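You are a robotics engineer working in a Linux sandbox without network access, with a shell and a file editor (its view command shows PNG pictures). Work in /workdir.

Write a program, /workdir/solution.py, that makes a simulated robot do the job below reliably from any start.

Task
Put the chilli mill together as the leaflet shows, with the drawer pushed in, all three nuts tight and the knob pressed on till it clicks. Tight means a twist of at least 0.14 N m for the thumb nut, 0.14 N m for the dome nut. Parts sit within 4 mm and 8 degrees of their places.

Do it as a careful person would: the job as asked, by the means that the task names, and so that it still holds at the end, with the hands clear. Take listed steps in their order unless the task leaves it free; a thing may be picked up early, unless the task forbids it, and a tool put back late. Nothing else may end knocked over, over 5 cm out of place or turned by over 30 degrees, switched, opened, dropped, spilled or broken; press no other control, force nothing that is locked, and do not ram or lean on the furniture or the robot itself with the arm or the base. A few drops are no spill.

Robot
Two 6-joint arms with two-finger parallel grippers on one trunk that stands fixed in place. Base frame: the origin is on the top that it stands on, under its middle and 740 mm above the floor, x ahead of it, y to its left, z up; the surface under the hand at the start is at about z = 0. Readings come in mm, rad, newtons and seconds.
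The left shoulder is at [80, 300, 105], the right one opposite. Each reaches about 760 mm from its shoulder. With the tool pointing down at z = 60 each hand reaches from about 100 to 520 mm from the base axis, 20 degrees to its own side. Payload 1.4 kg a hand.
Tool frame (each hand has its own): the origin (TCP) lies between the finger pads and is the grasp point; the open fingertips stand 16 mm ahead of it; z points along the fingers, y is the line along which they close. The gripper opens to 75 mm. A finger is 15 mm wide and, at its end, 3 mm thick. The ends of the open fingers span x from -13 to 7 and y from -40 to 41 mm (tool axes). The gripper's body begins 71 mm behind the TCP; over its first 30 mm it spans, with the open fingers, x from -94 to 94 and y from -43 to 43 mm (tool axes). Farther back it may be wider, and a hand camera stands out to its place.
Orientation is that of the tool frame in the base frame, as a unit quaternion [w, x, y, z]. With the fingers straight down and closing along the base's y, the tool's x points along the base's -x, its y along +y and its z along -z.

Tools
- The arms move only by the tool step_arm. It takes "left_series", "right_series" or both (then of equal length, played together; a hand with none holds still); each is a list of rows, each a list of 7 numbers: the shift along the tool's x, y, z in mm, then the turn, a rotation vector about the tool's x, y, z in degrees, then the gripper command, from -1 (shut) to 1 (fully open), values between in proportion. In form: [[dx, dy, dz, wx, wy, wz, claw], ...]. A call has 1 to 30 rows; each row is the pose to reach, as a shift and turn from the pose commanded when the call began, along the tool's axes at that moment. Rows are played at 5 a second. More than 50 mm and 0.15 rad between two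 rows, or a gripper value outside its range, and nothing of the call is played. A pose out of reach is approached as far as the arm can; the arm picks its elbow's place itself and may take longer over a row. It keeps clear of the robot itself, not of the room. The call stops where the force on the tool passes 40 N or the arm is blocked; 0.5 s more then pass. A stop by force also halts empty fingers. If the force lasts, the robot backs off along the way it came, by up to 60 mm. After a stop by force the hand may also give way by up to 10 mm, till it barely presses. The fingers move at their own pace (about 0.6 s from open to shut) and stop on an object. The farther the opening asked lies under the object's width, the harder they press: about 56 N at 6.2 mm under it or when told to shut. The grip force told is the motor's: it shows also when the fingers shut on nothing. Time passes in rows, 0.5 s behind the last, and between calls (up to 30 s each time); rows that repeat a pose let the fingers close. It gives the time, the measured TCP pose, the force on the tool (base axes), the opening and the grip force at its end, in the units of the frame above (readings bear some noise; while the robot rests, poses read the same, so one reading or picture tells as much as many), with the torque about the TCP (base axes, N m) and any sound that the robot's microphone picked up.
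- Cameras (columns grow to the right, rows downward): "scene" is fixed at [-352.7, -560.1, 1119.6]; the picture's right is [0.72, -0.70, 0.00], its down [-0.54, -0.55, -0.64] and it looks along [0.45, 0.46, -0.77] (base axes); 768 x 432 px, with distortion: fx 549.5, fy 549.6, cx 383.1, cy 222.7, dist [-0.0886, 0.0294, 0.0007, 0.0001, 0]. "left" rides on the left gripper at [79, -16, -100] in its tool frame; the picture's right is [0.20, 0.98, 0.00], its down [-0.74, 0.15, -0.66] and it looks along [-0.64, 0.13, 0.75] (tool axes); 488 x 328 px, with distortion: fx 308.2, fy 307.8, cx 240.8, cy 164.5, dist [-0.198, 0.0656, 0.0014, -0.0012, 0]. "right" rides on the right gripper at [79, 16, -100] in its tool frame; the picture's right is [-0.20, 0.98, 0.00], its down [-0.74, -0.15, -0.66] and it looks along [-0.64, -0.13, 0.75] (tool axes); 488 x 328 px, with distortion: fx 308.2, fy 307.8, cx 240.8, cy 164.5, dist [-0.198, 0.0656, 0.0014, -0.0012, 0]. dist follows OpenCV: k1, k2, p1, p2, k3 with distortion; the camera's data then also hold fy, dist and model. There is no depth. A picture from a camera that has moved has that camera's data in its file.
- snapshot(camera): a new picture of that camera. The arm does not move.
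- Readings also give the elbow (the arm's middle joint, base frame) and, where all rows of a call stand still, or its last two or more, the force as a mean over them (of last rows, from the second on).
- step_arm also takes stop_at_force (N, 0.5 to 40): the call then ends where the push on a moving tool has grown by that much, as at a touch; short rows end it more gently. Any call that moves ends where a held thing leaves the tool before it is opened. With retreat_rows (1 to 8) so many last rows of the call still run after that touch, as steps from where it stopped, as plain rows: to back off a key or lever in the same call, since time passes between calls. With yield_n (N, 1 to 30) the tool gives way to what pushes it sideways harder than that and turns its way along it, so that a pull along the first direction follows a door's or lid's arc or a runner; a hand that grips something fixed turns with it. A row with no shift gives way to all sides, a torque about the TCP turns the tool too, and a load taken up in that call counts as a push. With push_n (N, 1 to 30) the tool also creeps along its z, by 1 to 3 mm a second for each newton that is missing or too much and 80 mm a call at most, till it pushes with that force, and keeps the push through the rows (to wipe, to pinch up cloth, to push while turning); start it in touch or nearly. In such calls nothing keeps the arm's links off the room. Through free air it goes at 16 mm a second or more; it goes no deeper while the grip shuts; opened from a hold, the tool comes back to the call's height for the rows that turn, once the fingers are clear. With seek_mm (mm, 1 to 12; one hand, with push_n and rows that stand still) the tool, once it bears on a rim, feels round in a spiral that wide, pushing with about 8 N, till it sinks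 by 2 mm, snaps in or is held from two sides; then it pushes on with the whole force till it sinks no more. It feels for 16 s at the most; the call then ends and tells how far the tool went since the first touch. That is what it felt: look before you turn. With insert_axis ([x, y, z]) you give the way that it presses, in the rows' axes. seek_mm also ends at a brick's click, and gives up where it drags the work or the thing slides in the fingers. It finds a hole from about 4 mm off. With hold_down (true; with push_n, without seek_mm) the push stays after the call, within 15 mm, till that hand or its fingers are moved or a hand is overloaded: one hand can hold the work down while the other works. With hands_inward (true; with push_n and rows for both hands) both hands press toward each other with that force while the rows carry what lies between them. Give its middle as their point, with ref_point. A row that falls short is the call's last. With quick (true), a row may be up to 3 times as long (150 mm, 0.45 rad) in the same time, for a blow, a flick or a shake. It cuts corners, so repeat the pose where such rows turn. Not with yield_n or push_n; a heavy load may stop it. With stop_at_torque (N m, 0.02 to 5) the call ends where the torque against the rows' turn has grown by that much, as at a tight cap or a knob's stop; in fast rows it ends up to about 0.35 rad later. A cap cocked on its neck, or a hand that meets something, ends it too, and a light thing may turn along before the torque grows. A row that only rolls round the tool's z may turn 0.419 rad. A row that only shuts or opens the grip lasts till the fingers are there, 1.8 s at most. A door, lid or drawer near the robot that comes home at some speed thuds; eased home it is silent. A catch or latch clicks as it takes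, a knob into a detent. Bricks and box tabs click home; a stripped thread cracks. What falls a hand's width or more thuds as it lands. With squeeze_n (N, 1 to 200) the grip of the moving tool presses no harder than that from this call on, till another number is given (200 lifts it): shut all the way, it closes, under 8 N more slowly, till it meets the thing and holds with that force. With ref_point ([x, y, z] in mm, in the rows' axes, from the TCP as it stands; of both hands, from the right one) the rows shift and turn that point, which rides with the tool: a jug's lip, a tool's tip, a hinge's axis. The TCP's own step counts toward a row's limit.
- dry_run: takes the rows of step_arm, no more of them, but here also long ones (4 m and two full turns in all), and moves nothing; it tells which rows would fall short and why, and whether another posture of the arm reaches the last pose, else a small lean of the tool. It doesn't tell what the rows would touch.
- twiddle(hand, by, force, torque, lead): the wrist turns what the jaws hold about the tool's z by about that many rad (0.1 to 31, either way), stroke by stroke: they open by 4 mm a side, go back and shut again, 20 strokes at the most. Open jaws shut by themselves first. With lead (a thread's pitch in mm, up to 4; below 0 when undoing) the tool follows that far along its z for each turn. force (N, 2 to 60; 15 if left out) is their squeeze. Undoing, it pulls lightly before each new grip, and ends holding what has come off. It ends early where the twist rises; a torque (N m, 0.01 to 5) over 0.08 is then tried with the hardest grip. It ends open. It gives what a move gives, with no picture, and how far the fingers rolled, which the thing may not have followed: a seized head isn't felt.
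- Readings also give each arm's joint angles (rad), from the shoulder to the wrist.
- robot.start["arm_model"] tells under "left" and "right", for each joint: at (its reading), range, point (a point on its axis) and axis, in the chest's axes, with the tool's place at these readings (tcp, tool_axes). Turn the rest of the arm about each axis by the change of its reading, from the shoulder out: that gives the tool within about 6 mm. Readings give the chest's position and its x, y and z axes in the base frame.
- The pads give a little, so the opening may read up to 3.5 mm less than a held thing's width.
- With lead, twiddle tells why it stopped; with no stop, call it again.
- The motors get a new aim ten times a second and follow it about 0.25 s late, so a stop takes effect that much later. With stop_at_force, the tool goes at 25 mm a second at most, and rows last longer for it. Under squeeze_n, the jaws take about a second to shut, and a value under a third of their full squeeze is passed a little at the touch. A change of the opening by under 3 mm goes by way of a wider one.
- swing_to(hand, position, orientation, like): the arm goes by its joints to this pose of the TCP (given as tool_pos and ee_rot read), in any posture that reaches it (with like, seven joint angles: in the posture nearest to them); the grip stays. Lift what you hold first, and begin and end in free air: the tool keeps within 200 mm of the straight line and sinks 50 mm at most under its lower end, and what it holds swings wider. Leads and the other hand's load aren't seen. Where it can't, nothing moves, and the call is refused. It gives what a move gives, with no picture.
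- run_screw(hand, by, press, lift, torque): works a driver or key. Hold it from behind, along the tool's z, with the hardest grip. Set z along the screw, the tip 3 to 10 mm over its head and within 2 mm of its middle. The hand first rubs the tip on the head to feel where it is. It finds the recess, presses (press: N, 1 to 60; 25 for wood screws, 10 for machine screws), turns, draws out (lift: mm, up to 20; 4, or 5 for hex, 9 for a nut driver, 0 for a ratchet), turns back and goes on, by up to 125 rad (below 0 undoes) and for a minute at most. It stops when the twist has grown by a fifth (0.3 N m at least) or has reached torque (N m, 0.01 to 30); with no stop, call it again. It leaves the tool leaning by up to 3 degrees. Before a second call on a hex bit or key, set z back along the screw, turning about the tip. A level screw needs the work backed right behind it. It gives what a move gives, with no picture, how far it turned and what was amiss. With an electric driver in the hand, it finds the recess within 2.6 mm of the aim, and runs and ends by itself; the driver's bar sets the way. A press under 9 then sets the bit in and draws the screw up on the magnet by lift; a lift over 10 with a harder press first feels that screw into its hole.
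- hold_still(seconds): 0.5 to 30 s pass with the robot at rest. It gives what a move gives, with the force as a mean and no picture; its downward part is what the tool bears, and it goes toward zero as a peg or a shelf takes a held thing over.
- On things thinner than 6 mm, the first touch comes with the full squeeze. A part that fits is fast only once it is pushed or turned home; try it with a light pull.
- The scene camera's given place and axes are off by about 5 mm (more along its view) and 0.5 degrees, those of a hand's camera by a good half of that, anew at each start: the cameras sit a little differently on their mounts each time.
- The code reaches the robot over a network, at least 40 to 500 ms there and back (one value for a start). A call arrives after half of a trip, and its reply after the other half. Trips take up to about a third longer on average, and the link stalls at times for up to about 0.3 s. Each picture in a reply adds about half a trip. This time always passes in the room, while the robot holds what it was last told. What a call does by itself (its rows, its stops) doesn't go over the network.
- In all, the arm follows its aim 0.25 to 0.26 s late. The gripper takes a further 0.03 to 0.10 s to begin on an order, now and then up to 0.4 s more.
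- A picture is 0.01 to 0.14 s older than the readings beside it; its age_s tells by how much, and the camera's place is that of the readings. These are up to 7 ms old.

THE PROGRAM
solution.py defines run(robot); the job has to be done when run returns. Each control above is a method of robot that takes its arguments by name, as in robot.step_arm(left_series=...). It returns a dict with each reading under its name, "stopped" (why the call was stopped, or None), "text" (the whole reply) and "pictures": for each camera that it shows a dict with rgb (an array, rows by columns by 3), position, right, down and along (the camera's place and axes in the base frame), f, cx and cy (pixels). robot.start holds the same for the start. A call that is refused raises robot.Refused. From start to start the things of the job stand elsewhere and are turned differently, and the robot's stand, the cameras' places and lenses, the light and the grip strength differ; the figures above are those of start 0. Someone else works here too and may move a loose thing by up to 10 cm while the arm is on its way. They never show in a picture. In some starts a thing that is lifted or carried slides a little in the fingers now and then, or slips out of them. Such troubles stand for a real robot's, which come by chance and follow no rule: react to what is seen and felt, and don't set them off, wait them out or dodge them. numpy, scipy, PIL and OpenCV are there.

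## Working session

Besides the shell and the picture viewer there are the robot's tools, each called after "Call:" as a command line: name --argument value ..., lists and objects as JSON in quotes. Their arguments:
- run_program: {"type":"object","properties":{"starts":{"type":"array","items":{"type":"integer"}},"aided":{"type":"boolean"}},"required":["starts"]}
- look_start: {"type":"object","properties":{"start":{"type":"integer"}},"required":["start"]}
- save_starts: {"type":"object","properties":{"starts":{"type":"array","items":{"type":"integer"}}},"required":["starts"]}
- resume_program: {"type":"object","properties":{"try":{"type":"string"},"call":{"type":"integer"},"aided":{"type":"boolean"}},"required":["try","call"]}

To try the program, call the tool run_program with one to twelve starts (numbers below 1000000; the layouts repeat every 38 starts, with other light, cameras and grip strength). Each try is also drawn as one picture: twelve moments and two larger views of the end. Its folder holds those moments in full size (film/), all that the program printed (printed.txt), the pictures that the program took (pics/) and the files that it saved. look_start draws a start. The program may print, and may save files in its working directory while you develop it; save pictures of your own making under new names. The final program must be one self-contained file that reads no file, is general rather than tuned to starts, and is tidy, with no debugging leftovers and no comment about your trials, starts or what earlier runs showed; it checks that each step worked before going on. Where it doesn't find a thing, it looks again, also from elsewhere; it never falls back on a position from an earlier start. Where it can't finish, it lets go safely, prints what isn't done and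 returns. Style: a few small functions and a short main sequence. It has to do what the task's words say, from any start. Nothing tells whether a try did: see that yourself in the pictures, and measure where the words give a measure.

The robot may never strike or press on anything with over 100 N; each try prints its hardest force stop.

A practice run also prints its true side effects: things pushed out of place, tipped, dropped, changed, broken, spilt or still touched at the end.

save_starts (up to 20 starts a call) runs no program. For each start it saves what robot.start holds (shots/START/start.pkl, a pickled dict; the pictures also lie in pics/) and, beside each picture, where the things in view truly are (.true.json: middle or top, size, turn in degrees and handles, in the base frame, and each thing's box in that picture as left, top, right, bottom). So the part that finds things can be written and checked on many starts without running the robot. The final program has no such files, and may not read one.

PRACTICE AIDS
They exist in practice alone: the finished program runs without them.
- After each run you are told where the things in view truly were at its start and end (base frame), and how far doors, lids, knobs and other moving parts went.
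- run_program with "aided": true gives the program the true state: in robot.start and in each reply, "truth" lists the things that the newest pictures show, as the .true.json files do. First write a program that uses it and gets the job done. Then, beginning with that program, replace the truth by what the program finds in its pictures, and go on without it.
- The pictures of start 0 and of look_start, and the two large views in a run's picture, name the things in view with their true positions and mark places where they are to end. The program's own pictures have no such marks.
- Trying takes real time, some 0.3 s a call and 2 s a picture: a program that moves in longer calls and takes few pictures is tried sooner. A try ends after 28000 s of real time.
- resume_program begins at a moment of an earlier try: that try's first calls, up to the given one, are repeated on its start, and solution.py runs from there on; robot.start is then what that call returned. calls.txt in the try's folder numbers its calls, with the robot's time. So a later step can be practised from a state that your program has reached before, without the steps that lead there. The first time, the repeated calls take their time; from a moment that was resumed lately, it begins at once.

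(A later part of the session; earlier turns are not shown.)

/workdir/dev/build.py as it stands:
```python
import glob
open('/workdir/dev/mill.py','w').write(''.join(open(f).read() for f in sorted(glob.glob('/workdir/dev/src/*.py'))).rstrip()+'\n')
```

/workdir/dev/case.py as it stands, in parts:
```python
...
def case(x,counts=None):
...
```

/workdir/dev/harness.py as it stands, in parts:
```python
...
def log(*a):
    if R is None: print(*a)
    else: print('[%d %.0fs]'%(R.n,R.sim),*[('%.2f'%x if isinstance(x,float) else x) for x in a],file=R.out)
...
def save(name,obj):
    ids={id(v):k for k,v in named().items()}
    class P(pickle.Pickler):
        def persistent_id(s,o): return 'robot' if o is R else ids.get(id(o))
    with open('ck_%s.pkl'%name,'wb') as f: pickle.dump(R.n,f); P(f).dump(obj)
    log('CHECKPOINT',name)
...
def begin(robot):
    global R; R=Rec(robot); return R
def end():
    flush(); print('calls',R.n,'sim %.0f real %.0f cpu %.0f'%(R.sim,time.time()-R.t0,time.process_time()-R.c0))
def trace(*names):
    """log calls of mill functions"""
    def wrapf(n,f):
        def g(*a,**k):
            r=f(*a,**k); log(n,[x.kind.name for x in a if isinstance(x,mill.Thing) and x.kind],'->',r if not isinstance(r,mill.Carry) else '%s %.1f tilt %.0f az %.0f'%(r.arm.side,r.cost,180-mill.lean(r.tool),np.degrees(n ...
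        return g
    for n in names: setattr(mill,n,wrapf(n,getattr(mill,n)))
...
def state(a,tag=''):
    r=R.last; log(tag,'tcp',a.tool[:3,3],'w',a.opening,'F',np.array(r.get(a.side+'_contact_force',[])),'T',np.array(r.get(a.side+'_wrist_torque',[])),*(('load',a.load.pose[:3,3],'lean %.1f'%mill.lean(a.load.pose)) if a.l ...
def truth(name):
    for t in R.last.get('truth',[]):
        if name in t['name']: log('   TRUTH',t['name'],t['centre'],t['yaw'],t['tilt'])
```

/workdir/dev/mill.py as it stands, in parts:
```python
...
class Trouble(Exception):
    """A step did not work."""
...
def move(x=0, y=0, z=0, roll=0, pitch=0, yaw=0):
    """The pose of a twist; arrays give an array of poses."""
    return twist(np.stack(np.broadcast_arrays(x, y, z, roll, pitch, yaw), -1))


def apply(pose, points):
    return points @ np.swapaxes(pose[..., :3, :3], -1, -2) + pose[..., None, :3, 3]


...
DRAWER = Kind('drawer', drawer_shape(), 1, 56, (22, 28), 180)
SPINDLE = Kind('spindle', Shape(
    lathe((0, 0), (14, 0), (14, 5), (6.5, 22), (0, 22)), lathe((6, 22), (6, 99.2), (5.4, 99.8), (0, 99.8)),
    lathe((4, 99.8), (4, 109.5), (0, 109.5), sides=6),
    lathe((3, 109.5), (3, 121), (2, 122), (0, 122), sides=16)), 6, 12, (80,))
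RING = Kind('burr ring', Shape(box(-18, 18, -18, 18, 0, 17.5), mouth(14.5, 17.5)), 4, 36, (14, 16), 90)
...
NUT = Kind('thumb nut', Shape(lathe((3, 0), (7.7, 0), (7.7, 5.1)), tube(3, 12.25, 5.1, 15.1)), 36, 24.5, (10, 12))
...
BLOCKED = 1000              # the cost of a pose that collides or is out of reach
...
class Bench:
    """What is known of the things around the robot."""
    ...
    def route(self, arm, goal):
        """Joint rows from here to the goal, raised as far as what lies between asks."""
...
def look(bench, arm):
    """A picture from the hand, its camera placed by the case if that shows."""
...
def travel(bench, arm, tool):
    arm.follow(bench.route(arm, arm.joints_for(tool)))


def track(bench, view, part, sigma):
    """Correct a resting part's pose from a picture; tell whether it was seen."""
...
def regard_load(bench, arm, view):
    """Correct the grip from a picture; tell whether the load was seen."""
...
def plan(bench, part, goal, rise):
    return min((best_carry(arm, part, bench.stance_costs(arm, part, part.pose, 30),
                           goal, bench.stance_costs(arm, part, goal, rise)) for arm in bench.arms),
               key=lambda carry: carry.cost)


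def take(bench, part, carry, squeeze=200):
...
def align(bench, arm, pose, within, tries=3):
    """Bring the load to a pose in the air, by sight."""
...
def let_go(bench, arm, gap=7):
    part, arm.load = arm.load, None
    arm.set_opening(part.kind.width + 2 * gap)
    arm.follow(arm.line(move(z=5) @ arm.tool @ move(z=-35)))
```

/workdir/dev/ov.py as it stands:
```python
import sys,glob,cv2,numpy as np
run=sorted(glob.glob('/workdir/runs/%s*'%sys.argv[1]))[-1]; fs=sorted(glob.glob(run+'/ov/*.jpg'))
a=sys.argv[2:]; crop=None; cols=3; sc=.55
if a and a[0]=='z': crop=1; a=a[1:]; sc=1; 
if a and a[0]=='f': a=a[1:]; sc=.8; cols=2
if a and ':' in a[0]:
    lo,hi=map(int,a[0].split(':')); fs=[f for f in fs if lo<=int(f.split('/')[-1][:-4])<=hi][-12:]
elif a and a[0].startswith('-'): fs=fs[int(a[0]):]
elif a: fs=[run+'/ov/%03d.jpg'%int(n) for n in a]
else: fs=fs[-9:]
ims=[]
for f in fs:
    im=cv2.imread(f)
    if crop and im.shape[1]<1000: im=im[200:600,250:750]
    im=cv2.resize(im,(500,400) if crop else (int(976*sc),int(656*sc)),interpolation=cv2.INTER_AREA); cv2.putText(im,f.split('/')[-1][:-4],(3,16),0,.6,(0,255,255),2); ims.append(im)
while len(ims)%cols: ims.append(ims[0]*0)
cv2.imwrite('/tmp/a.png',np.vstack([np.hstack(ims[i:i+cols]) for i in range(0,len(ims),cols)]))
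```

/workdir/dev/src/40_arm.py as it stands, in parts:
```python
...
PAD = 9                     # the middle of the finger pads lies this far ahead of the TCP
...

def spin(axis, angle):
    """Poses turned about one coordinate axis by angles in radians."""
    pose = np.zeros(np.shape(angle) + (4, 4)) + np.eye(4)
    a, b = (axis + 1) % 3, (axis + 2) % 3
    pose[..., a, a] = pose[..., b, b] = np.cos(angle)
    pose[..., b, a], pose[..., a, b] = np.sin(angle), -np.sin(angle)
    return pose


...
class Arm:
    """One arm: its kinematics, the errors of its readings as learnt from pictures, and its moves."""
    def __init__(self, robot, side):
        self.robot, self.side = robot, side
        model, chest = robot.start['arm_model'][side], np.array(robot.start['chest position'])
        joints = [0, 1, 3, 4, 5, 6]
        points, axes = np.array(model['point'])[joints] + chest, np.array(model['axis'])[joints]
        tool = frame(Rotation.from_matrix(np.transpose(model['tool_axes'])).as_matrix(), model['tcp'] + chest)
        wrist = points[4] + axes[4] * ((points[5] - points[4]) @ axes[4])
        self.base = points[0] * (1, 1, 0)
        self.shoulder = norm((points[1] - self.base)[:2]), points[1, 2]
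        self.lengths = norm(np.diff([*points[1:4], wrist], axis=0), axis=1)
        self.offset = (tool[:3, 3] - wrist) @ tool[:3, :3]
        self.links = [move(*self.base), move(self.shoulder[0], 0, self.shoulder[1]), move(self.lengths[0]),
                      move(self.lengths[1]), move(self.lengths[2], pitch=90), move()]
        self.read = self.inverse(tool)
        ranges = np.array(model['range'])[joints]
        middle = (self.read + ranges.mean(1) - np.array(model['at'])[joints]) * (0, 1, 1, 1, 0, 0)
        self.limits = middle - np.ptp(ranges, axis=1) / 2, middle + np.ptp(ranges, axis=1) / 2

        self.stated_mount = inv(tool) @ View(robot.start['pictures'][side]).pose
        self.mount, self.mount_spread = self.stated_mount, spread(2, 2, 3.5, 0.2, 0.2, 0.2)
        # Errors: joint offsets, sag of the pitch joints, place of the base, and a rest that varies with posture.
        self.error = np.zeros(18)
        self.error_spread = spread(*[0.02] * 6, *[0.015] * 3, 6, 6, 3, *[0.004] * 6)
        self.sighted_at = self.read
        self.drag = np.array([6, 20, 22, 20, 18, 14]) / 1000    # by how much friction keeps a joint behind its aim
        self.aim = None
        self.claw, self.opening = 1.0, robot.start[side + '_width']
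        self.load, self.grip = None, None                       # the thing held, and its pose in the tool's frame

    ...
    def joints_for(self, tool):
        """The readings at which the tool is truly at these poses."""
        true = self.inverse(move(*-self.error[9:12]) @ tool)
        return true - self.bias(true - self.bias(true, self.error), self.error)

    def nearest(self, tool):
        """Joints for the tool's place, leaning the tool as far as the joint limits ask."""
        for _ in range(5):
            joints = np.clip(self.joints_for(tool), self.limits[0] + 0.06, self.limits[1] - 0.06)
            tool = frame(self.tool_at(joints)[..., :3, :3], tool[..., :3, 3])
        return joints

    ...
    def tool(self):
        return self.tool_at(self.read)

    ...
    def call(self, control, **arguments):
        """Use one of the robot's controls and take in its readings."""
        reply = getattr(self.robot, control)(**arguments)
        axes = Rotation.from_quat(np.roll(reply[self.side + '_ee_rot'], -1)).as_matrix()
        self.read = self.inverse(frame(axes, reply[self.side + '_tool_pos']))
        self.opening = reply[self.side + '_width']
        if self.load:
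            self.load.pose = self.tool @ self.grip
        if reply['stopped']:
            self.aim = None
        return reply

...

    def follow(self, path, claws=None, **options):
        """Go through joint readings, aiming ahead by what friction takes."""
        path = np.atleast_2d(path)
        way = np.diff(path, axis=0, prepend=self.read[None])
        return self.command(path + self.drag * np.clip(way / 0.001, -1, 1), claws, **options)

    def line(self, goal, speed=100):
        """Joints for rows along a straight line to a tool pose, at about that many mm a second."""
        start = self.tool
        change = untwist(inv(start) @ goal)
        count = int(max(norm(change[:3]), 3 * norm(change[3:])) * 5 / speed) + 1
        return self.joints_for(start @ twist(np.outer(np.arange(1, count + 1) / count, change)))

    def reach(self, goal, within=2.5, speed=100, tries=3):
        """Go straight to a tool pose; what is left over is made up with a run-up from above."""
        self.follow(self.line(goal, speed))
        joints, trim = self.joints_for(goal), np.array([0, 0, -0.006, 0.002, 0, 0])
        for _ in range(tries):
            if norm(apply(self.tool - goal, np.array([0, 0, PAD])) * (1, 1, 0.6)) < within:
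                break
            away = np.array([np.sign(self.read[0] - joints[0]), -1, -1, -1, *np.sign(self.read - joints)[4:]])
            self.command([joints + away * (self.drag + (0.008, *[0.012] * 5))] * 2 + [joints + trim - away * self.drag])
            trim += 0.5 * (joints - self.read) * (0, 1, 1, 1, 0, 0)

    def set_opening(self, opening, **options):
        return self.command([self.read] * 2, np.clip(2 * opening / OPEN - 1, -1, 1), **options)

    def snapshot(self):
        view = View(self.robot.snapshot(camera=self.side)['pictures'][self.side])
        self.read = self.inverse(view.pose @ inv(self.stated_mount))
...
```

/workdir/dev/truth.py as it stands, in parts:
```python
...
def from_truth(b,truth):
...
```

```bash
cd /workdir/dev/src && python - <<'E'
s=open('40_arm.py').read()
a=s.index('    def reach('); b=s.index('    def set_opening(')
s=s[:a]+'''    def reach(self, goal, within=2.5, speed=100, tries=3):
        """Go straight to a tool pose; what is left over is made up with run-ups from above."""
        def miss():
            return norm(apply(self.tool - goal, np.array([0, 0, PAD])) * (1, 1, 0.6))

        if miss() > 6 or not tries:
            self.follow(self.line(goal, speed))
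        joints = self.joints_for(goal)
        for _ in range(tries):
            if miss() < within:
                break
            self.command([joints + RUN_UP * (1.3 * self.drag + (0.008, *[0.016] * 5))] * 2
                         + [joints + self.trim - RUN_UP * self.drag] * 3)
            self.trim = np.clip(self.trim + 0.6 * (joints - self.read), -0.025, 0.025)

'''+s[b:]
s=s.replace("        return self.command(path + self.drag * np.clip(way / 0.001, -1, 1), claws, **options)","""        aims = path + self.drag * np.clip(way / 0.001, -1, 1)
        return self.command([*aims, *[aims[-1]] * rest], **options)""").replace("def follow(self, path, claws=None, **options):","def follow(self, path, rest=2, **options):")
s=s.replace("np.array([6, 20, 22, 20, 18, 14])","np.array([7, 22, 21, 23, 20, 15])").replace("        self.aim = None\n        self.claw","        self.aim, self.trim = None, np.zeros(6)\n        self.claw")
s=s.replace("\n\n\ndef spin","\nRUN_UP = np.array([1, -1, -1, -1, -1, 1])\n\n\ndef spin")
s=s.replace("        if reply['stopped']:\n            self.aim = None","        if reply['stopped'] or 'push_n' in arguments or control == 'twiddle':\n            self.aim = None")
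open('40_arm.py','w').write(s)
E
cd ..; cat >> harness.py <<'E'
_cmd=mill.Arm.command
def command(s,aims,claws=None,**k):
    r=_cmd(s,aims,claws,**k)
    if sys._getframe(1).f_code.co_name=='reach':
        l=sys._getframe(1).f_locals; log('     runup miss',(s.tool-l['goal'])[:3,3],((s.read-l['joints'])*1000).round(0),'trim',(s.trim*1000).round(0))
    return r
mill.Arm.command=command
START=int(os.getcwd().split('start')[-1].split('_')[0]) if 'runs/' in os.getcwd() else None
E
python build.py; cd ..; cat > dev/exp.py <<'E'
import harness as H; from harness import log,state
H.trace('plan','align')
from truth import *
def calib(b):
    C=b.case.pose
    for a,sg in zip(b.arms,(1,-1)):
        for p,az,t in (((0,90,170),-30,25),((40,110,170),-80,15)):
            a.follow(b.route(a,a.nearest(C@move(p[0],sg*p[1],p[2],yaw=az*sg)@move(pitch=180-t)))); look(b,a)
        park(b,a)
def park(b,a): a.follow(b.route(a,a.nearest(move(300,a.base[1]*1.1,260)@move(pitch=150))),0)
def seek(a,d,n=10,mm=6):
    r=a.command([a.read]*2,push_n=n,seek_mm=mm,insert_axis=(np.array(d)@a.tool[:3,:3]).tolist()); state(a,'seek'); return r
def get(b,kind,goal,rise,k=0,squeeze=200):
    part=[p for p in b.loose if p.kind is kind][k]; c=plan(b,part,goal,rise)
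    if c.cost>=BLOCKED: raise Trouble('no plan')
    take(b,part,c,squeeze); state(c.arm,'taken'); return part,c,c.arm
def hover(b,a,pose,within=1.2):
    travel(b,a,move(z=15)@pose@inv(a.grip)); regard_load(b,a,look(b,a)); a.trim*=0; align(b,a,pose,within,2); state(a,'hover')
def done(b,a,part,name):
    let_go(b,a); track(b,look(b,a),part,2); H.truth(name); b.loose.remove(part); b.fitted.append(part); H.save(name,b)
E
cat > solution.py <<'E'
import os; os.environ['OPENBLAS_NUM_THREADS']='1'
import sys; sys.path.insert(0,'/workdir/dev')
from exp import *
def run(robot):
    b=Bench(H.begin(robot)); from_truth(b,robot.start['truth'])
    try: calib(b); {3:drawer,2:stack,41:nut}[H.START](b,b.case.pose)
    finally: H.end()
def drawer(b,C):
    part,c,a=get(b,DRAWER,C@move(-105,0,23),30)
    hover(b,a,c.goal@move(-22,0,1)); H.save('d1',b)
    seek(a,(1,0,0)); regard_load(b,a,look(b,a)); H.truth('drawer'); H.save('d2',b)
    done(b,a,part,'drawer')
def stack(b,C):
    part,c,a=get(b,SPINDLE,C@move(0,0,65),30)
    hover(b,a,c.goal@move(z=19)); H.save('s1',b)
    seek(a,(0,0,-1),8,4); regard_load(b,a,look(b,a)); H.truth('spindle'); H.save('s2',b)
    done(b,a,part,'spindle'); park(b,a)
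    part,c,a=get(b,RING,C@move(0,0,72.3),127)
    hover(b,a,c.goal@move(z=122),2); H.save('r1',b)
    align(b,a,c.goal@move(z=70),2,1); align(b,a,c.goal@move(z=14),1.2,2);  H.truth('spindle')
    seek(a,(0,0,-1),8,4); regard_load(b,a,look(b,a)); H.truth('ring'); H.save('r2',b)
    done(b,a,part,'burr ring')
def nut(b,C):
    part,c,a=get(b,NUT,C@move(0,66,84),25)
    hover(b,a,c.goal@move(z=18)); H.save('n1',b)
    seek(a,(0,0,-1),8,4); regard_load(b,a,look(b,a)); H.truth('thumb'); H.save('n2',b)
    P=move(*part.pose[:3,3])
    a.follow(a.line(P@move(yaw=-60)@inv(P)@move(z=-2)@a.tool,60)); state(a); regard_load(b,a,look(b,a)); H.truth('thumb')
    done(b,a,part,'thumb')
E
```

```text
(no output)
```

Call:
run_program --starts '[3,2,41]' --aided true

```text
start 3: the program ran to its end; ended at 78 s after 39 calls; force stops 0; side effects: none; picture: runs/010_start3/film.png
truly, at the start (base frame, mm): mill drawer middle [356.0, 293.0, 31.0], turned -19.0 degrees; burr spindle middle [395.0, 155.0, 71.0], turned -90.0 degrees; burr ring middle [426.0, 21.0, 19.0], turned 124.0 degrees; mill hopper middle [413.0, -183.0, 39.0], turned -13.0 degrees; hopper lid middle [136.0, 112.0, 11.0], turned 91.0 degrees; spacer ring middle [445.0, 148.0, 16.0], turned 170.0 degrees; mill crank middle [240.0, -268.0, 23.0], turned -57.0 degrees; thumb nut middle [188.0, 11.0, 18.0], turned 27.0 degrees; thumb nut middle [438.0, -76.0, 18.0], turned 5.0 degrees; dome nut middle [142.0, -85.0, 10.0], turned 4.0 degrees; crank knob middle [402.0, -328.0, 28.0], turned -103.0 degrees; yellow drumette middle [270.0, -499.0, 19.0], turned -2.0 degrees; oblong dish middle [270.0, -500.0, 6.0], turned 180.0 degrees; mill case middle [310.0, 10.0, 59.0], turned -90.0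 degrees; white prep board middle [335.0, 10.0, 5.0], turned -90.0 degrees; red drumette middle [270.0, -562.0, 18.0], turned 176.0 degrees
truly, at the end (base frame, mm): mill drawer middle [224.0, 10.0, 52.0], turned -91.0 degrees; burr spindle middle [395.0, 155.0, 71.0], turned -90.0 degrees; burr ring middle [426.0, 21.0, 19.0], turned 124.0 degrees; mill hopper middle [413.0, -183.0, 39.0], turned -13.0 degrees; hopper lid middle [136.0, 112.0, 11.0], turned 91.0 degrees; spacer ring middle [445.0, 148.0, 16.0], turned 170.0 degrees; mill crank middle [240.0, -268.0, 23.0], turned -57.0 degrees; thumb nut middle [188.0, 11.0, 18.0], turned 27.0 degrees; thumb nut middle [438.0, -76.0, 18.0], turned 5.0 degrees; dome nut middle [142.0, -85.0, 10.0], turned 4.0 degrees; crank knob middle [402.0, -328.0, 28.0], turned -103.0 degrees; mill case middle [312.0, 9.0, 59.0], turned -90.0 degrees; white prep board middle [335.0, 10.0, 5.0], turned -90.0 degrees; yellow drumette middle [270.0, -499.0, 19.0], turned -2.0 degrees; oblong dish middle [270.0, -500.0, 6.0], turned 180.0 degrees; red drumette middle [270.0, -562.0, 18.0], turned 176.0 degrees
calls 39 sim 78 real 185 cpu 5

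start 2: the program ran to its end; ended at 133 s after 72 calls; force stops 0; side effects: none; picture: runs/010_start2/film.png
truly, at the start (base frame, mm): mill drawer middle [251.0, 361.0, 31.0], turned 146.0 degrees; burr spindle middle [395.0, 155.0, 71.0], turned -90.0 degrees; burr ring middle [476.0, -4.0, 19.0], turned -162.0 degrees; mill hopper middle [402.0, -289.0, 39.0], turned -103.0 degrees; hopper lid middle [433.0, 277.0, 21.0], turned -7.0 degrees; spacer ring middle [170.0, 251.0, 14.0], turned -100.0 degrees; mill crank middle [294.0, -123.0, 23.0], turned 18.0 degrees; thumb nut middle [203.0, 56.0, 18.0], turned -167.0 degrees; thumb nut middle [491.0, -154.0, 18.0], turned 8.0 degrees; dome nut middle [208.0, -303.0, 20.0], turned -158.0 degrees; crank knob middle [297.0, -207.0, 28.0], turned 51.0 degrees; brown drumette middle [270.0, -438.0, 18.0], turned -176.0 degrees; yellow drumette middle [270.0, -499.0, 19.0], turned -2.0 degrees; oblong dish middle [270.0, -500.0, 6.0], turned 180.0 degrees; mill case middle [310.0, 10.0, 59.0], turned -90.0 degrees; white prep board middle [335.0, 10.0, 5.0], turned -90.0 degrees
truly, at the end (base frame, mm): mill drawer middle [251.0, 361.0, 31.0], turned 146.0 degrees; burr spindle middle [278.0, -25.0, 101.0], turned -66.0 degrees; burr ring middle [321.0, 10.0, 104.0], turned 179.0 degrees; mill hopper middle [402.0, -289.0, 39.0], turned -102.0 degrees; spacer ring middle [170.0, 251.0, 13.0], turned -100.0 degrees; mill crank middle [294.0, -123.0, 23.0], turned 18.0 degrees; thumb nut middle [203.0, 56.0, 18.0], turned -167.0 degrees; thumb nut middle [491.0, -154.0, 18.0], turned 8.0 degrees; dome nut middle [208.0, -303.0, 20.0], turned -158.0 degrees; crank knob middle [297.0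, -207.0, 28.0], turned 52.0 degrees; mill case middle [310.0, 10.0, 59.0], turned -90.0 degrees; white prep board middle [335.0, 10.0, 5.0], turned -90.0 degrees; brown drumette middle [270.0, -438.0, 18.0], turned -176.0 degrees; leaflet middle [615.0, 10.0, 133.0], turned -90.0 degrees; oblong dish middle [270.0, -500.0, 6.0], turned 180.0 degrees; dip tub middle [310.0, -700.0, 17.0], turned -90.0 degrees
calls 72 sim 133 real 320 cpu 7

start 41: the program ran to its end; ended at 80 s after 41 calls; force stops 0; side effects: none; picture: runs/010_start41/film.png
truly, at the start (base frame, mm): mill drawer middle [356.0, 293.0, 31.0], turned -19.0 degrees; burr spindle middle [395.0, 155.0, 71.0], turned -90.0 degrees; burr ring middle [426.0, 21.0, 19.0], turned 124.0 degrees; mill hopper middle [413.0, -183.0, 39.0], turned -13.0 degrees; hopper lid middle [136.0, 112.0, 11.0], turned 91.0 degrees; spacer ring middle [445.0, 148.0, 16.0], turned 170.0 degrees; mill crank middle [240.0, -268.0, 23.0], turned -57.0 degrees; thumb nut middle [188.0, 11.0, 18.0], turned 27.0 degrees; thumb nut middle [438.0, -76.0, 18.0], turned 5.0 degrees; dome nut middle [142.0, -85.0, 10.0], turned 4.0 degrees; crank knob middle [402.0, -328.0, 28.0], turned -103.0 degrees; yellow drumette middle [270.0, -499.0, 19.0], turned -2.0 degrees; oblong dish middle [270.0, -500.0, 6.0], turned 180.0 degrees; mill case middle [310.0, 10.0, 59.0], turned -90.0 degrees; white prep board middle [335.0, 10.0, 5.0], turned -90.0 degrees; red drumette middle [270.0, -562.0, 18.0], turned 176.0 degrees
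truly, at the end (base frame, mm): mill drawer middle [356.0, 293.0, 31.0], turned -19.0 degrees; burr ring middle [426.0, 21.0, 19.0], turned 124.0 degrees; mill hopper middle [413.0, -183.0, 39.0], turned -13.0 degrees; hopper lid middle [136.0, 112.0, 11.0], turned 91.0 degrees; mill crank middle [240.0, -268.0, 23.0], turned -57.0 degrees; thumb nut middle [315.0, 76.0, 109.0], turned -97.0 degrees; thumb nut middle [438.0, -76.0, 18.0], turned 5.0 degrees; dome nut middle [142.0, -85.0, 10.0], turned 4.0 degrees; crank knob middle [402.0, -328.0, 28.0], turned -103.0 degrees; mill case middle [310.0, 10.0, 59.0], turned -90.0 degrees; white prep board middle [335.0, 10.0, 5.0], turned -90.0 degrees; yellow drumette middle [270.0, -499.0, 19.0], turned -2.0 degrees; oblong dish middle [270.0, -500.0, 6.0], turned 180.0 degrees; leaflet middle [621.0, -2.0, 133.0], turned -90.0 degrees; dip tub middle [310.0, -700.0, 17.0], turned -90.0 degrees
calls 41 sim 80 real 191 cpu 5
```

```bash
cd /workdir; for r in runs/010*; do echo $r; tail -n +5 $r/out.txt; done
```

```text
runs/010_start2
[12 20s] plan ['spindle'] -> left 0.1 tilt 22 az -90
[15 26s]    sight left s0.61 l2038 [-1.02  0.97 -0.13  0.18  0.04  0.73]
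[15 26s]    fit spindle s0.58 l490 [ 0.06 -3.44 -2.44 -0.19  0.01  0.38] at [395.05 151.35   7.56] lean 0.2 yaw 0.4
[17 28s]    sight left s0.54 l1942 [ 1.04 -0.21  1.39  0.3   0.01  0.07]
[17 28s]    fit spindle s0.63 l749 [-0.68  0.3   1.08  0.44 -0.11 -0.05] at [394.49 152.12   8.64] lean 0.3 yaw 0.3
[20 30s]    sight left s0.58 l2289 [ 0.3  -0.33 -1.4  -0.07 -0.   -0.11]
[20 30s]    fit spindle s0.55 l617 [ 0.33  0.3  -0.61 -0.2  -0.49 -1.08] at [393.2  152.32  36.1 ] lean 0.8 yaw 1.2
[20 30s] taken tcp [393.97 155.69 121.46] w 11.00 F [] T [] load [393.2  152.32  36.1 ] lean 0.8
[22 33s]    sight left s0.79 l492 [-2.06  3.09 -1.1  -0.49 -0.54 -0.31]
[22 33s]    fit spindle s0.48 l620 [ 0.36 -0.02 -0.48 -0.41 -0.15 -1.03] at [306.21  12.56  98.4 ] lean 2.1 yaw -0.9
[24 36s]      runup miss [-2.12  0.43 -6.29] [-2. 13.  6.  7.  3.  0.] trim [0. 0. 0. 0. 0. 0.]
[25 38s]      runup miss [-1.04  3.1  -3.27] [ 2.  0. 11.  5. -4.  1.] trim [ 1. -8. -3. -4. -2. -0.]
[26 40s]      runup miss [-1.99  0.81 -2.72] [-3. -2. 13. -2. -4. -4.] trim [ -0.  -8. -10.  -7.   1.  -0.]
[27 40s]    sight left s0.76 l545 [-1.83 -2.89  1.4   0.35 -0.03  0.03]
[27 40s]    fit spindle s0.46 l628 [ 0.32 -0.04 -0.48 -0.33 -0.51 -0.69] at [317.72  13.51  92.11] lean 0.0 yaw 1.1
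[28 43s]      runup miss [0.2  1.89 1.36] [ 3. -7.  4.  0. -2.  0.] trim [  2.  -7. -17.  -5.   3.   2.]
[29 45s]      runup miss [ 1.58  1.02 -0.75] [ 7. -4. 10. -8.  6. 10.] trim [  0.  -2. -20.  -6.   4.   2.]
[30 46s]      runup miss [ 1.17 -0.88 -0.18] [-1.  7. -9.  2. -3. -4.] trim [ -4.   0. -25.  -0.   0.  -4.]
[31 46s]    sight left s0.75 l575 [-0.08  0.33  0.23  0.02  0.01  0.23]
[31 46s]    fit spindle s0.47 l631 [-0.07 -0.05  0.15  0.2   0.15  0.66] at [317.08   9.86  93.41] lean 0.3 yaw -0.3
[31 46s] align [] -> True
[31 46s] hover tcp [317.02  11.54 178.28] w 11.00 F [] T [] load [317.08   9.86  93.41] lean 0.3
[31 46s] CHECKPOINT s1
[32 64s]   text: the left tool went since the first touch: [1.0, -1.1, -0.6]
[32 64s] seek tcp [315.01  12.41 165.87] w 11.00 F [0.5 0.5 6.4] T [0.16 0.04 0.01] load [317.25   8.22  81.12] lean 2.0
[33 64s]    sight left s0.77 l594 [-0.65  0.14  0.74  0.09 -0.12  0.23]
[33 64s]    fit spindle s0.45 l614 [ 0.4   0.   -0.43 -0.34  2.56 -1.21] at [317.09  12.54  81.76] lean 1.7 yaw 1.4
[33 64s]    TRUTH burr spindle [315.0, 11.0, 143.0] -91.00 3
[33 64s] CHECKPOINT s2
[37 68s]    sight left s0.67 l432 [ 0.7   1.75 -0.26 -0.21 -0.02 -0.26]
[37 68s]    fit spindle s0.02 l549 [ 1.2   1.25 -0.81  0.36 -0.19  0.09] at [318.5   14.18  80.97] lean 2.1 yaw 1.5
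[37 68s]    TRUTH burr spindle [288.0, -40.0, 96.0] -24.00 90
[37 68s] CHECKPOINT spindle
[38 72s] plan ['burr ring'] -> left 1.7 tilt 52 az -90
[41 76s]    sight left s0.64 l519 [-0.64 -1.65  1.09  0.28 -0.14  0.43]
[41 76s]    fit burr ring s0.63 l430 [ 1.43 -1.47 -0.32 -0.78 -0.36 -0.04] at [477.49  -5.59   9.68] lean 0.9 yaw -72.0
[43 78s]    sight left s0.47 l124 [-1.75  0.15 -1.06 -0.03 -0.26  0.1 ]
[43 78s]    fit burr ring s0.66 l365 [-0.49  0.13  1.28  0.11  0.06  0.07] at [476.99  -5.44  10.96] lean 0.7 yaw -72.0
[46 81s]    sight left s0.51 l308 [-2.45 -1.32  0.11  0.07 -0.19 -0.08]
[46 81s]    fit burr ring s0.68 l356 [ 0.97 -0.01 -0.34  0.26 -0.02  0.12] at [473.58  -1.22  28.93] lean 0.9 yaw -72.5
[46 81s] taken tcp [472.41   3.46  51.73] w 35.50 F [] T [] load [473.58  -1.22  28.93] lean 0.9
[48 85s]    fit burr ring s0.67 l359 [ 0.06 -0.13 -0.11  0.47  0.07  0.18] at [313.68  11.77 215.82] lean 1.5 yaw -90.7
[50 88s]      runup miss [ -1.56   2.1  -10.4 ] [-0.  9. 17.  6. -8. -5.] trim [-0. -0. -0. -0.  0. -0.]
[51 90s]      runup miss [-2.37  0.84 -3.83] [-2. -4. 15. -2. -1. -2.] trim [  0.  -5. -10.  -4.   5.   3.]
[52 92s]      runup miss [ 0.36  0.06 -1.14] [ 1.  4. -1.  3.  0.  3.] trim [  2.  -3. -19.  -3.   5.   4.]
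[53 92s]    fit burr ring s0.66 l364 [ 0.05 -0.14 -0.11  0.35 -0.03  0.18] at [316.54  10.19 202.86] lean 0.3 yaw -90.5
[53 92s] align [] -> True
[53 92s] hover tcp [316.79  14.86 225.59] w 35.50 F [] T [] load [316.54  10.19 202.86] lean 0.3
[53 92s] CHECKPOINT r1
[55 96s]      runup miss [-1.56  1.48  1.14] [ -2. -11.   5.   2.  -7.  -3.] trim [  1.  -6. -18.  -4.   5.   2.]
[56 98s]      runup miss [-0.69  0.41 -2.44] [ 2.  7. -2.  9.  6.  7.] trim [  2.   1. -22.  -6.   9.   4.]
[57 98s]    sight left s0.68 l249 [-1.23 -0.34  1.27  0.11 -0.2   0.02]
[57 98s]    fit burr ring s0.71 l336 [ 0.21 -0.12 -0.16  0.27  0.34  0.16] at [315.21  10.82 149.27] lean 0.9 yaw -90.7
[57 98s] align [] -> True
[59 102s]      runup miss [ 2.51 -3.28  5.5 ] [ -0.  -4.  -5. -17.   8.  -0.] trim [  1.  -4. -21. -11.   5.  -0.]
[60 104s]      runup miss [ 2.91 -3.48  5.35] [  1.   2. -13.  -9.   9.  -2.] trim [  1.  -1. -18.  -1.   0.   0.]
[61 106s]      runup miss [ 1.09 -2.39  5.59] [ -1.   0. -16.   7.   7.  -0.] trim [  1.  -3. -10.   5.  -5.   2.]
[62 106s]    sight left s0.64 l701 [-0.68 -1.33  1.72  0.02 -0.24  0.03]
[62 106s]    fit burr ring s0.70 l332 [ 0.11  0.01  0.46 -0.12  1.5  -0.03] at [318.98   9.29 101.78] lean 1.2 yaw -90.2
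[63 108s]      runup miss [ 4.74 -0.11  4.94] [  4.   1. -18.   7.  -7.   4.] trim [  1.  -3.  -0.   0. -10.   2.]
[64 110s]      runup miss [ 1.88 -0.08  4.69] [  3. -13.   4. -14.  -0.  -2.] trim [-1. -3. 11. -4. -6. -0.]
[65 112s]      runup miss [2.94 0.75 4.3 ] [  4. -11.   1.  -8.  -4.   6.] trim [-3.  5.  8.  4. -6.  1.]
[66 112s]    sight left s0.62 l821 [-0.15 -0.76  1.27  0.13 -0.03  0.04]
[66 112s]    fit burr ring s0.72 l308 [ 0.02 -0.07 -0.    0.11 -0.01  0.25] at [320.5   11.37 100.73] lean 1.5 yaw -90.1
[66 112s] align [] -> False
[66 112s]    TRUTH burr spindle [284.0, -28.0, 101.0] -124.00 80
[67 129s]   text: the left tool went since the first touch: [0.0, -1.3, -0.9]
[67 129s] seek tcp [322.29  17.59 122.61] w 35.50 F [-3.5  0.7  4.7] T [-0.1   0.1   0.08] load [323.51  10.54 100.27] lean 6.9
[68 129s]    sight left s0.60 l1156 [ 1.22  2.45 -0.79 -0.46  0.27 -0.04]
[68 129s]    fit burr ring s0.69 l263 [-0.05  0.06  0.14 -0.07 -0.42 -0.07] at [320.96   8.02 100.2 ] lean 7.2 yaw -93.3
[68 129s]    TRUTH burr ring [320.0, 9.0, 110.0] 178.00 8
[68 129s]    TRUTH spacer ring [170.0, 251.0, 13.0] -100.00 32
[68 129s] CHECKPOINT r2
[72 133s]    sight left s0.57 l523 [-1.21 -0.23 -0.26 -0.06 -0.29  0.37]
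[72 133s]    fit burr ring s0.03 l392 [ 2.32  0.73 -2.22 -0.3   0.59 -0.18] at [323.19   8.7   97.98] lean 7.2 yaw -93.5
[72 133s]    TRUTH burr ring [321.0, 10.0, 104.0] 179.00 18
[72 133s] CHECKPOINT burr ring
runs/010_start3
[12 21s] plan ['drawer'] -> left 0.0 tilt 8 az -0
[15 25s]    fit drawer s0.67 l1417 [-0.49  1.29 -2.68  0.66  0.92 -0.13] at [353.34 289.23   7.29] lean 1.1 yaw 70.9
[17 27s]    fit drawer s0.66 l1915 [ 0.65  0.84  0.24 -0.13 -0.25  0.03] at [354.09 290.03   7.53] lean 0.9 yaw 70.9
[18 30s]      runup miss [-4.81  0.14 -1.96] [ 3.  4.  5. 12.  4.  3.] trim [0. 0. 0. 0. 0. 0.]
[19 32s]      runup miss [-1.64  0.66 -1.78] [ 1. -0.  8. -3. -3. -0.] trim [-2. -2. -3. -7. -2. -2.]
[20 34s]      runup miss [-0.14 -0.53 -0.36] [-0. -2.  4. -4.  3. -5.] trim [-2. -2. -7. -5. -1. -2.]
[23 36s]    fit drawer s0.63 l1962 [ 3.14  0.22 -1.18  0.19  0.36  0.58] at [351.33 288.91  37.28] lean 0.8 yaw 70.7
[23 36s] taken tcp [352.4  290.06  67.1 ] w 55.40 F [] T [] load [351.33 288.91  37.28] lean 0.8
[25 41s]    sight left s0.36 l875 [-3.01 -3.16 -1.61  0.55 -0.43  0.15]
[25 41s]    fit drawer s0.62 l1961 [-0.1   0.03  0.07 -0.07 -0.21 -0.08] at [185.51  12.54  45.77] lean 0.6 yaw 0.9
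[27 45s]      runup miss [-1.29  1.36 -1.98] [-0.  5.  2.  3.  3.  2.] trim [-0. -0. -0. -0. -0.  0.]
[28 47s]      runup miss [-0.49  1.26 -1.71] [-1.  7. -1.  7. -4. -7.] trim [ 0. -3. -1. -2. -2. -1.]
[29 49s]      runup miss [-1.39  1.75 -0.23] [-1. -5.  7.  0.  1.  2.] trim [ 1. -7. -1. -6.  1.  3.]
[30 49s]    sight left s0.38 l583 [ 1.13 -0.54  0.21  0.03  0.11  0.16]
[30 49s]    fit drawer s0.56 l1951 [ 0.01  0.    0.08  0.1   0.02 -0.06] at [188.98  12.1   34.05] lean 0.1 yaw 0.0
[31 51s]      runup miss [-0.64  0.95 -0.88] [ 1. -2.  7. -3.  3. -1.] trim [ 2. -4. -5. -6.  0.  2.]
[32 53s]      runup miss [ 0.77 -0.06 -0.2 ] [ 0.  2. -2.  0. -3.  4.] trim [ 1. -3. -9. -5. -2.  3.]
[33 53s]    sight left s0.38 l585 [ 0.    0.02  0.04 -0.05 -0.04 -0.01]
[33 53s]    fit drawer s0.57 l1944 [-0.01 -0.   -0.1   0.05 -0.09 -0.02] at [190.04   9.92  33.84] lean 0.1 yaw -0.2
[33 53s] align [] -> True
[33 53s] hover tcp [191.41   9.66  63.7 ] w 55.40 F [] T [] load [190.04   9.92  33.84] lean 0.1
[33 53s] CHECKPOINT d1
[34 74s]   text: the left tool went since the first touch: [2.9, 0.7, 9.1]
[34 74s] seek tcp [227.72  13.23  74.61] w 55.40 F [-9.4  7.5 -0.4] T [-1.53 -0.27  0.02] load [223.02  15.75  45.19] lean 7.6
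[35 74s]    sight left s0.25 l1196 [-2.1   2.14  0.39 -0.37 -0.52 -0.17]
[35 74s]    fit drawer s0.59 l1528 [ 0.14 -0.04  1.69  0.64 -0.11 -0.7 ] at [223.54  14.46  43.62] lean 6.9 yaw -1.9
[35 74s]    TRUTH mill drawer [229.0, 12.0, 63.0] -92.00 7
[35 74s] CHECKPOINT d2
[39 78s]    sight left s0.50 l1690 [ 0.37  0.59 -1.58  0.01  0.24  0.22]
[39 78s]    fit drawer s0.19 l1014 [-1.57 -1.48 -1.12 -2.66 -2.76  1.54] at [222.91  11.85  42.12] lean 3.3 yaw -0.4
[39 78s]    TRUTH mill drawer [224.0, 10.0, 52.0] -91.00 4
[39 78s] CHECKPOINT drawer
runs/010_start41
[12 21s] plan ['thumb nut'] -> left 0.0 tilt 8 az -60
[15 27s]    sight left s0.48 l1644 [-3.81 -3.81  0.5   0.7  -0.81  0.31]
[15 27s]    fit thumb nut s0.75 l231 [-4.45  1.82  2.71  0.43  0.13  1.14] at [183.54  12.87  13.21] lean 0.4 yaw 118.1
[17 29s]    sight left s0.43 l1196 [-1.91 -1.64  0.15  0.31 -0.4  -0.29]
[17 29s]    fit thumb nut s0.80 l283 [-0.68  0.06 -0.02 -0.3   0.93  0.14] at [182.73  12.89  13.19] lean 1.1 yaw 118.3
[19 32s]      runup miss [ 1.99 -4.41  3.93] [-5. -8. -7. -6. -8. -8.] trim [0. 0. 0. 0. 0. 0.]
[20 34s]      runup miss [ 3.48 -5.04  4.33] [ -1.  -6. -12.  -7.  -7.   2.] trim [3. 5. 4. 4. 5. 5.]
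[21 36s]      runup miss [ 2.06 -3.63  3.67] [-1. -9. -5. -9. -1.  6.] trim [ 4.  8. 12.  8.  9.  4.]
[24 39s]    sight left s0.50 l1366 [ 1.55  0.04 -0.82  0.17 -0.06  0.4 ]
[24 39s]    fit thumb nut s0.75 l243 [ 1.06 -0.11 -1.28 -0.24 -0.65  0.18] at [183.89   7.07  42.6 ] lean 0.9 yaw 118.1
[24 39s] taken tcp [185.67   7.68  64.09] w 22.20 F [] T [] load [183.89   7.07  42.6 ] lean 0.9
[26 43s]    sight left s0.64 l2241 [ 1.91 -0.96 -0.72  0.51  0.07 -0.01]
[26 43s]    fit thumb nut s0.72 l253 [ 0.47 -0.01 -0.57 -0.24  0.57  0.42] at [318.14  75.69 127.84] lean 1.1 yaw 49.3
[28 47s]      runup miss [-1.32  1.98 -2.31] [ 1.  2.  7.  3. -1.  0.] trim [0. 0. 0. 0. 0. 0.]
[29 49s]      runup miss [-0.68 -0.15  0.  ] [-0.  6. -7.  9.  2. -3.] trim [-1. -1. -4. -2.  1. -0.]
[30 49s]    sight left s0.61 l2366 [-0.49 -2.2   0.22  0.25  0.1   0.32]
[30 49s]    fit thumb nut s0.71 l251 [ 0.01 -0.05 -0.01 -0.19  0.02  0.31] at [316.43  77.91 111.77] lean 0.4 yaw 50.2
[31 51s]      runup miss [-0.9   1.24  0.11] [-0.  0. -0.  6. -4. -3.] trim [-0. -5.  0. -7. -0.  2.]
[32 53s]      runup miss [-0.47 -0.16  0.61] [-1. -2. -0.  1.  1.  1.] trim [ -0.  -5.   1. -11.   2.   4.]
[33 53s]    sight left s0.61 l2347 [-0.01 -0.04 -0.09  0.04  0.05 -0.02]
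[33 53s]    fit thumb nut s0.72 l251 [ 0.   -0.01  0.01 -0.15  0.03  0.34] at [315.36  76.03 111.87] lean 0.1 yaw 49.6
[33 53s] align [] -> True
[33 53s] hover tcp [316.63  74.39 132.88] w 22.20 F [] T [] load [315.36  76.03 111.87] lean 0.1
[33 53s] CHECKPOINT n1
[34 72s]   text: the left tool went since the first touch: [0.0, 0.0, -0.3]
[34 72s] seek tcp [318.51  76.06 122.99] w 22.00 F [-3.7  1.2 10.3] T [ 0.06 -0.14  0.03] load [317.47  77.55 101.96] lean 0.7
[35 72s]    sight left s0.63 l2436 [ 0.3   1.1  -0.02 -0.13  0.09 -0.57]
[35 72s]    fit thumb nut s0.74 l248 [ 0.09  0.02 -0.2   0.03  0.94  0.29] at [316.07  76.89 102.29] lean 0.4 yaw 48.7
[35 72s]    TRUTH thumb nut [315.0, 76.0, 109.0] -37.00 0
[35 72s]    TRUTH thumb nut [438.0, -76.0, 18.0] 5.00 0
[35 72s] CHECKPOINT n2
[37 77s]  tcp [314.09  74.54 124.56] w 22.00 F [ 2.9 -1.4  4.6] T [0.14 0.13 0.06] load [315.01  76.26 103.75] lean 0.5
[38 77s]    sight left s0.57 l1980 [-1.93 -2.16 -1.24  0.24 -0.2   0.12]
[38 77s]    fit thumb nut s0.66 l248 [-0.07 -0.    0.11  0.08  0.15 -0.26] at [316.41  76.82 101.91] lean 0.1 yaw -10.5
[38 77s]    TRUTH thumb nut [315.0, 76.0, 109.0] -97.00 0
[38 77s]    TRUTH thumb nut [438.0, -76.0, 18.0] 5.00 0
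[41 80s]    sight left s0.60 l1633 [ 2.18  0.13 -0.16  0.12  0.24 -0.24]
[41 80s]    fit thumb nut s0.77 l249 [-0.07  0.07  0.44  0.25  0.4   0.09] at [316.29  76.92 102.35] lean 0.5 yaw -10.5
[41 80s]    TRUTH thumb nut [315.0, 76.0, 109.0] -97.00 0
[41 80s]    TRUTH thumb nut [438.0, -76.0, 18.0] 5.00 0
[41 80s] CHECKPOINT thumb
```

```bash
cd /workdir; python dev/ov.py 010_start2 f 17 22 31 33 37 57; cp /tmp/a.png /tmp/b.png; python dev/ov.py 010_start41 z 15 17 24 33 35 41
```

```text
(no output)
```

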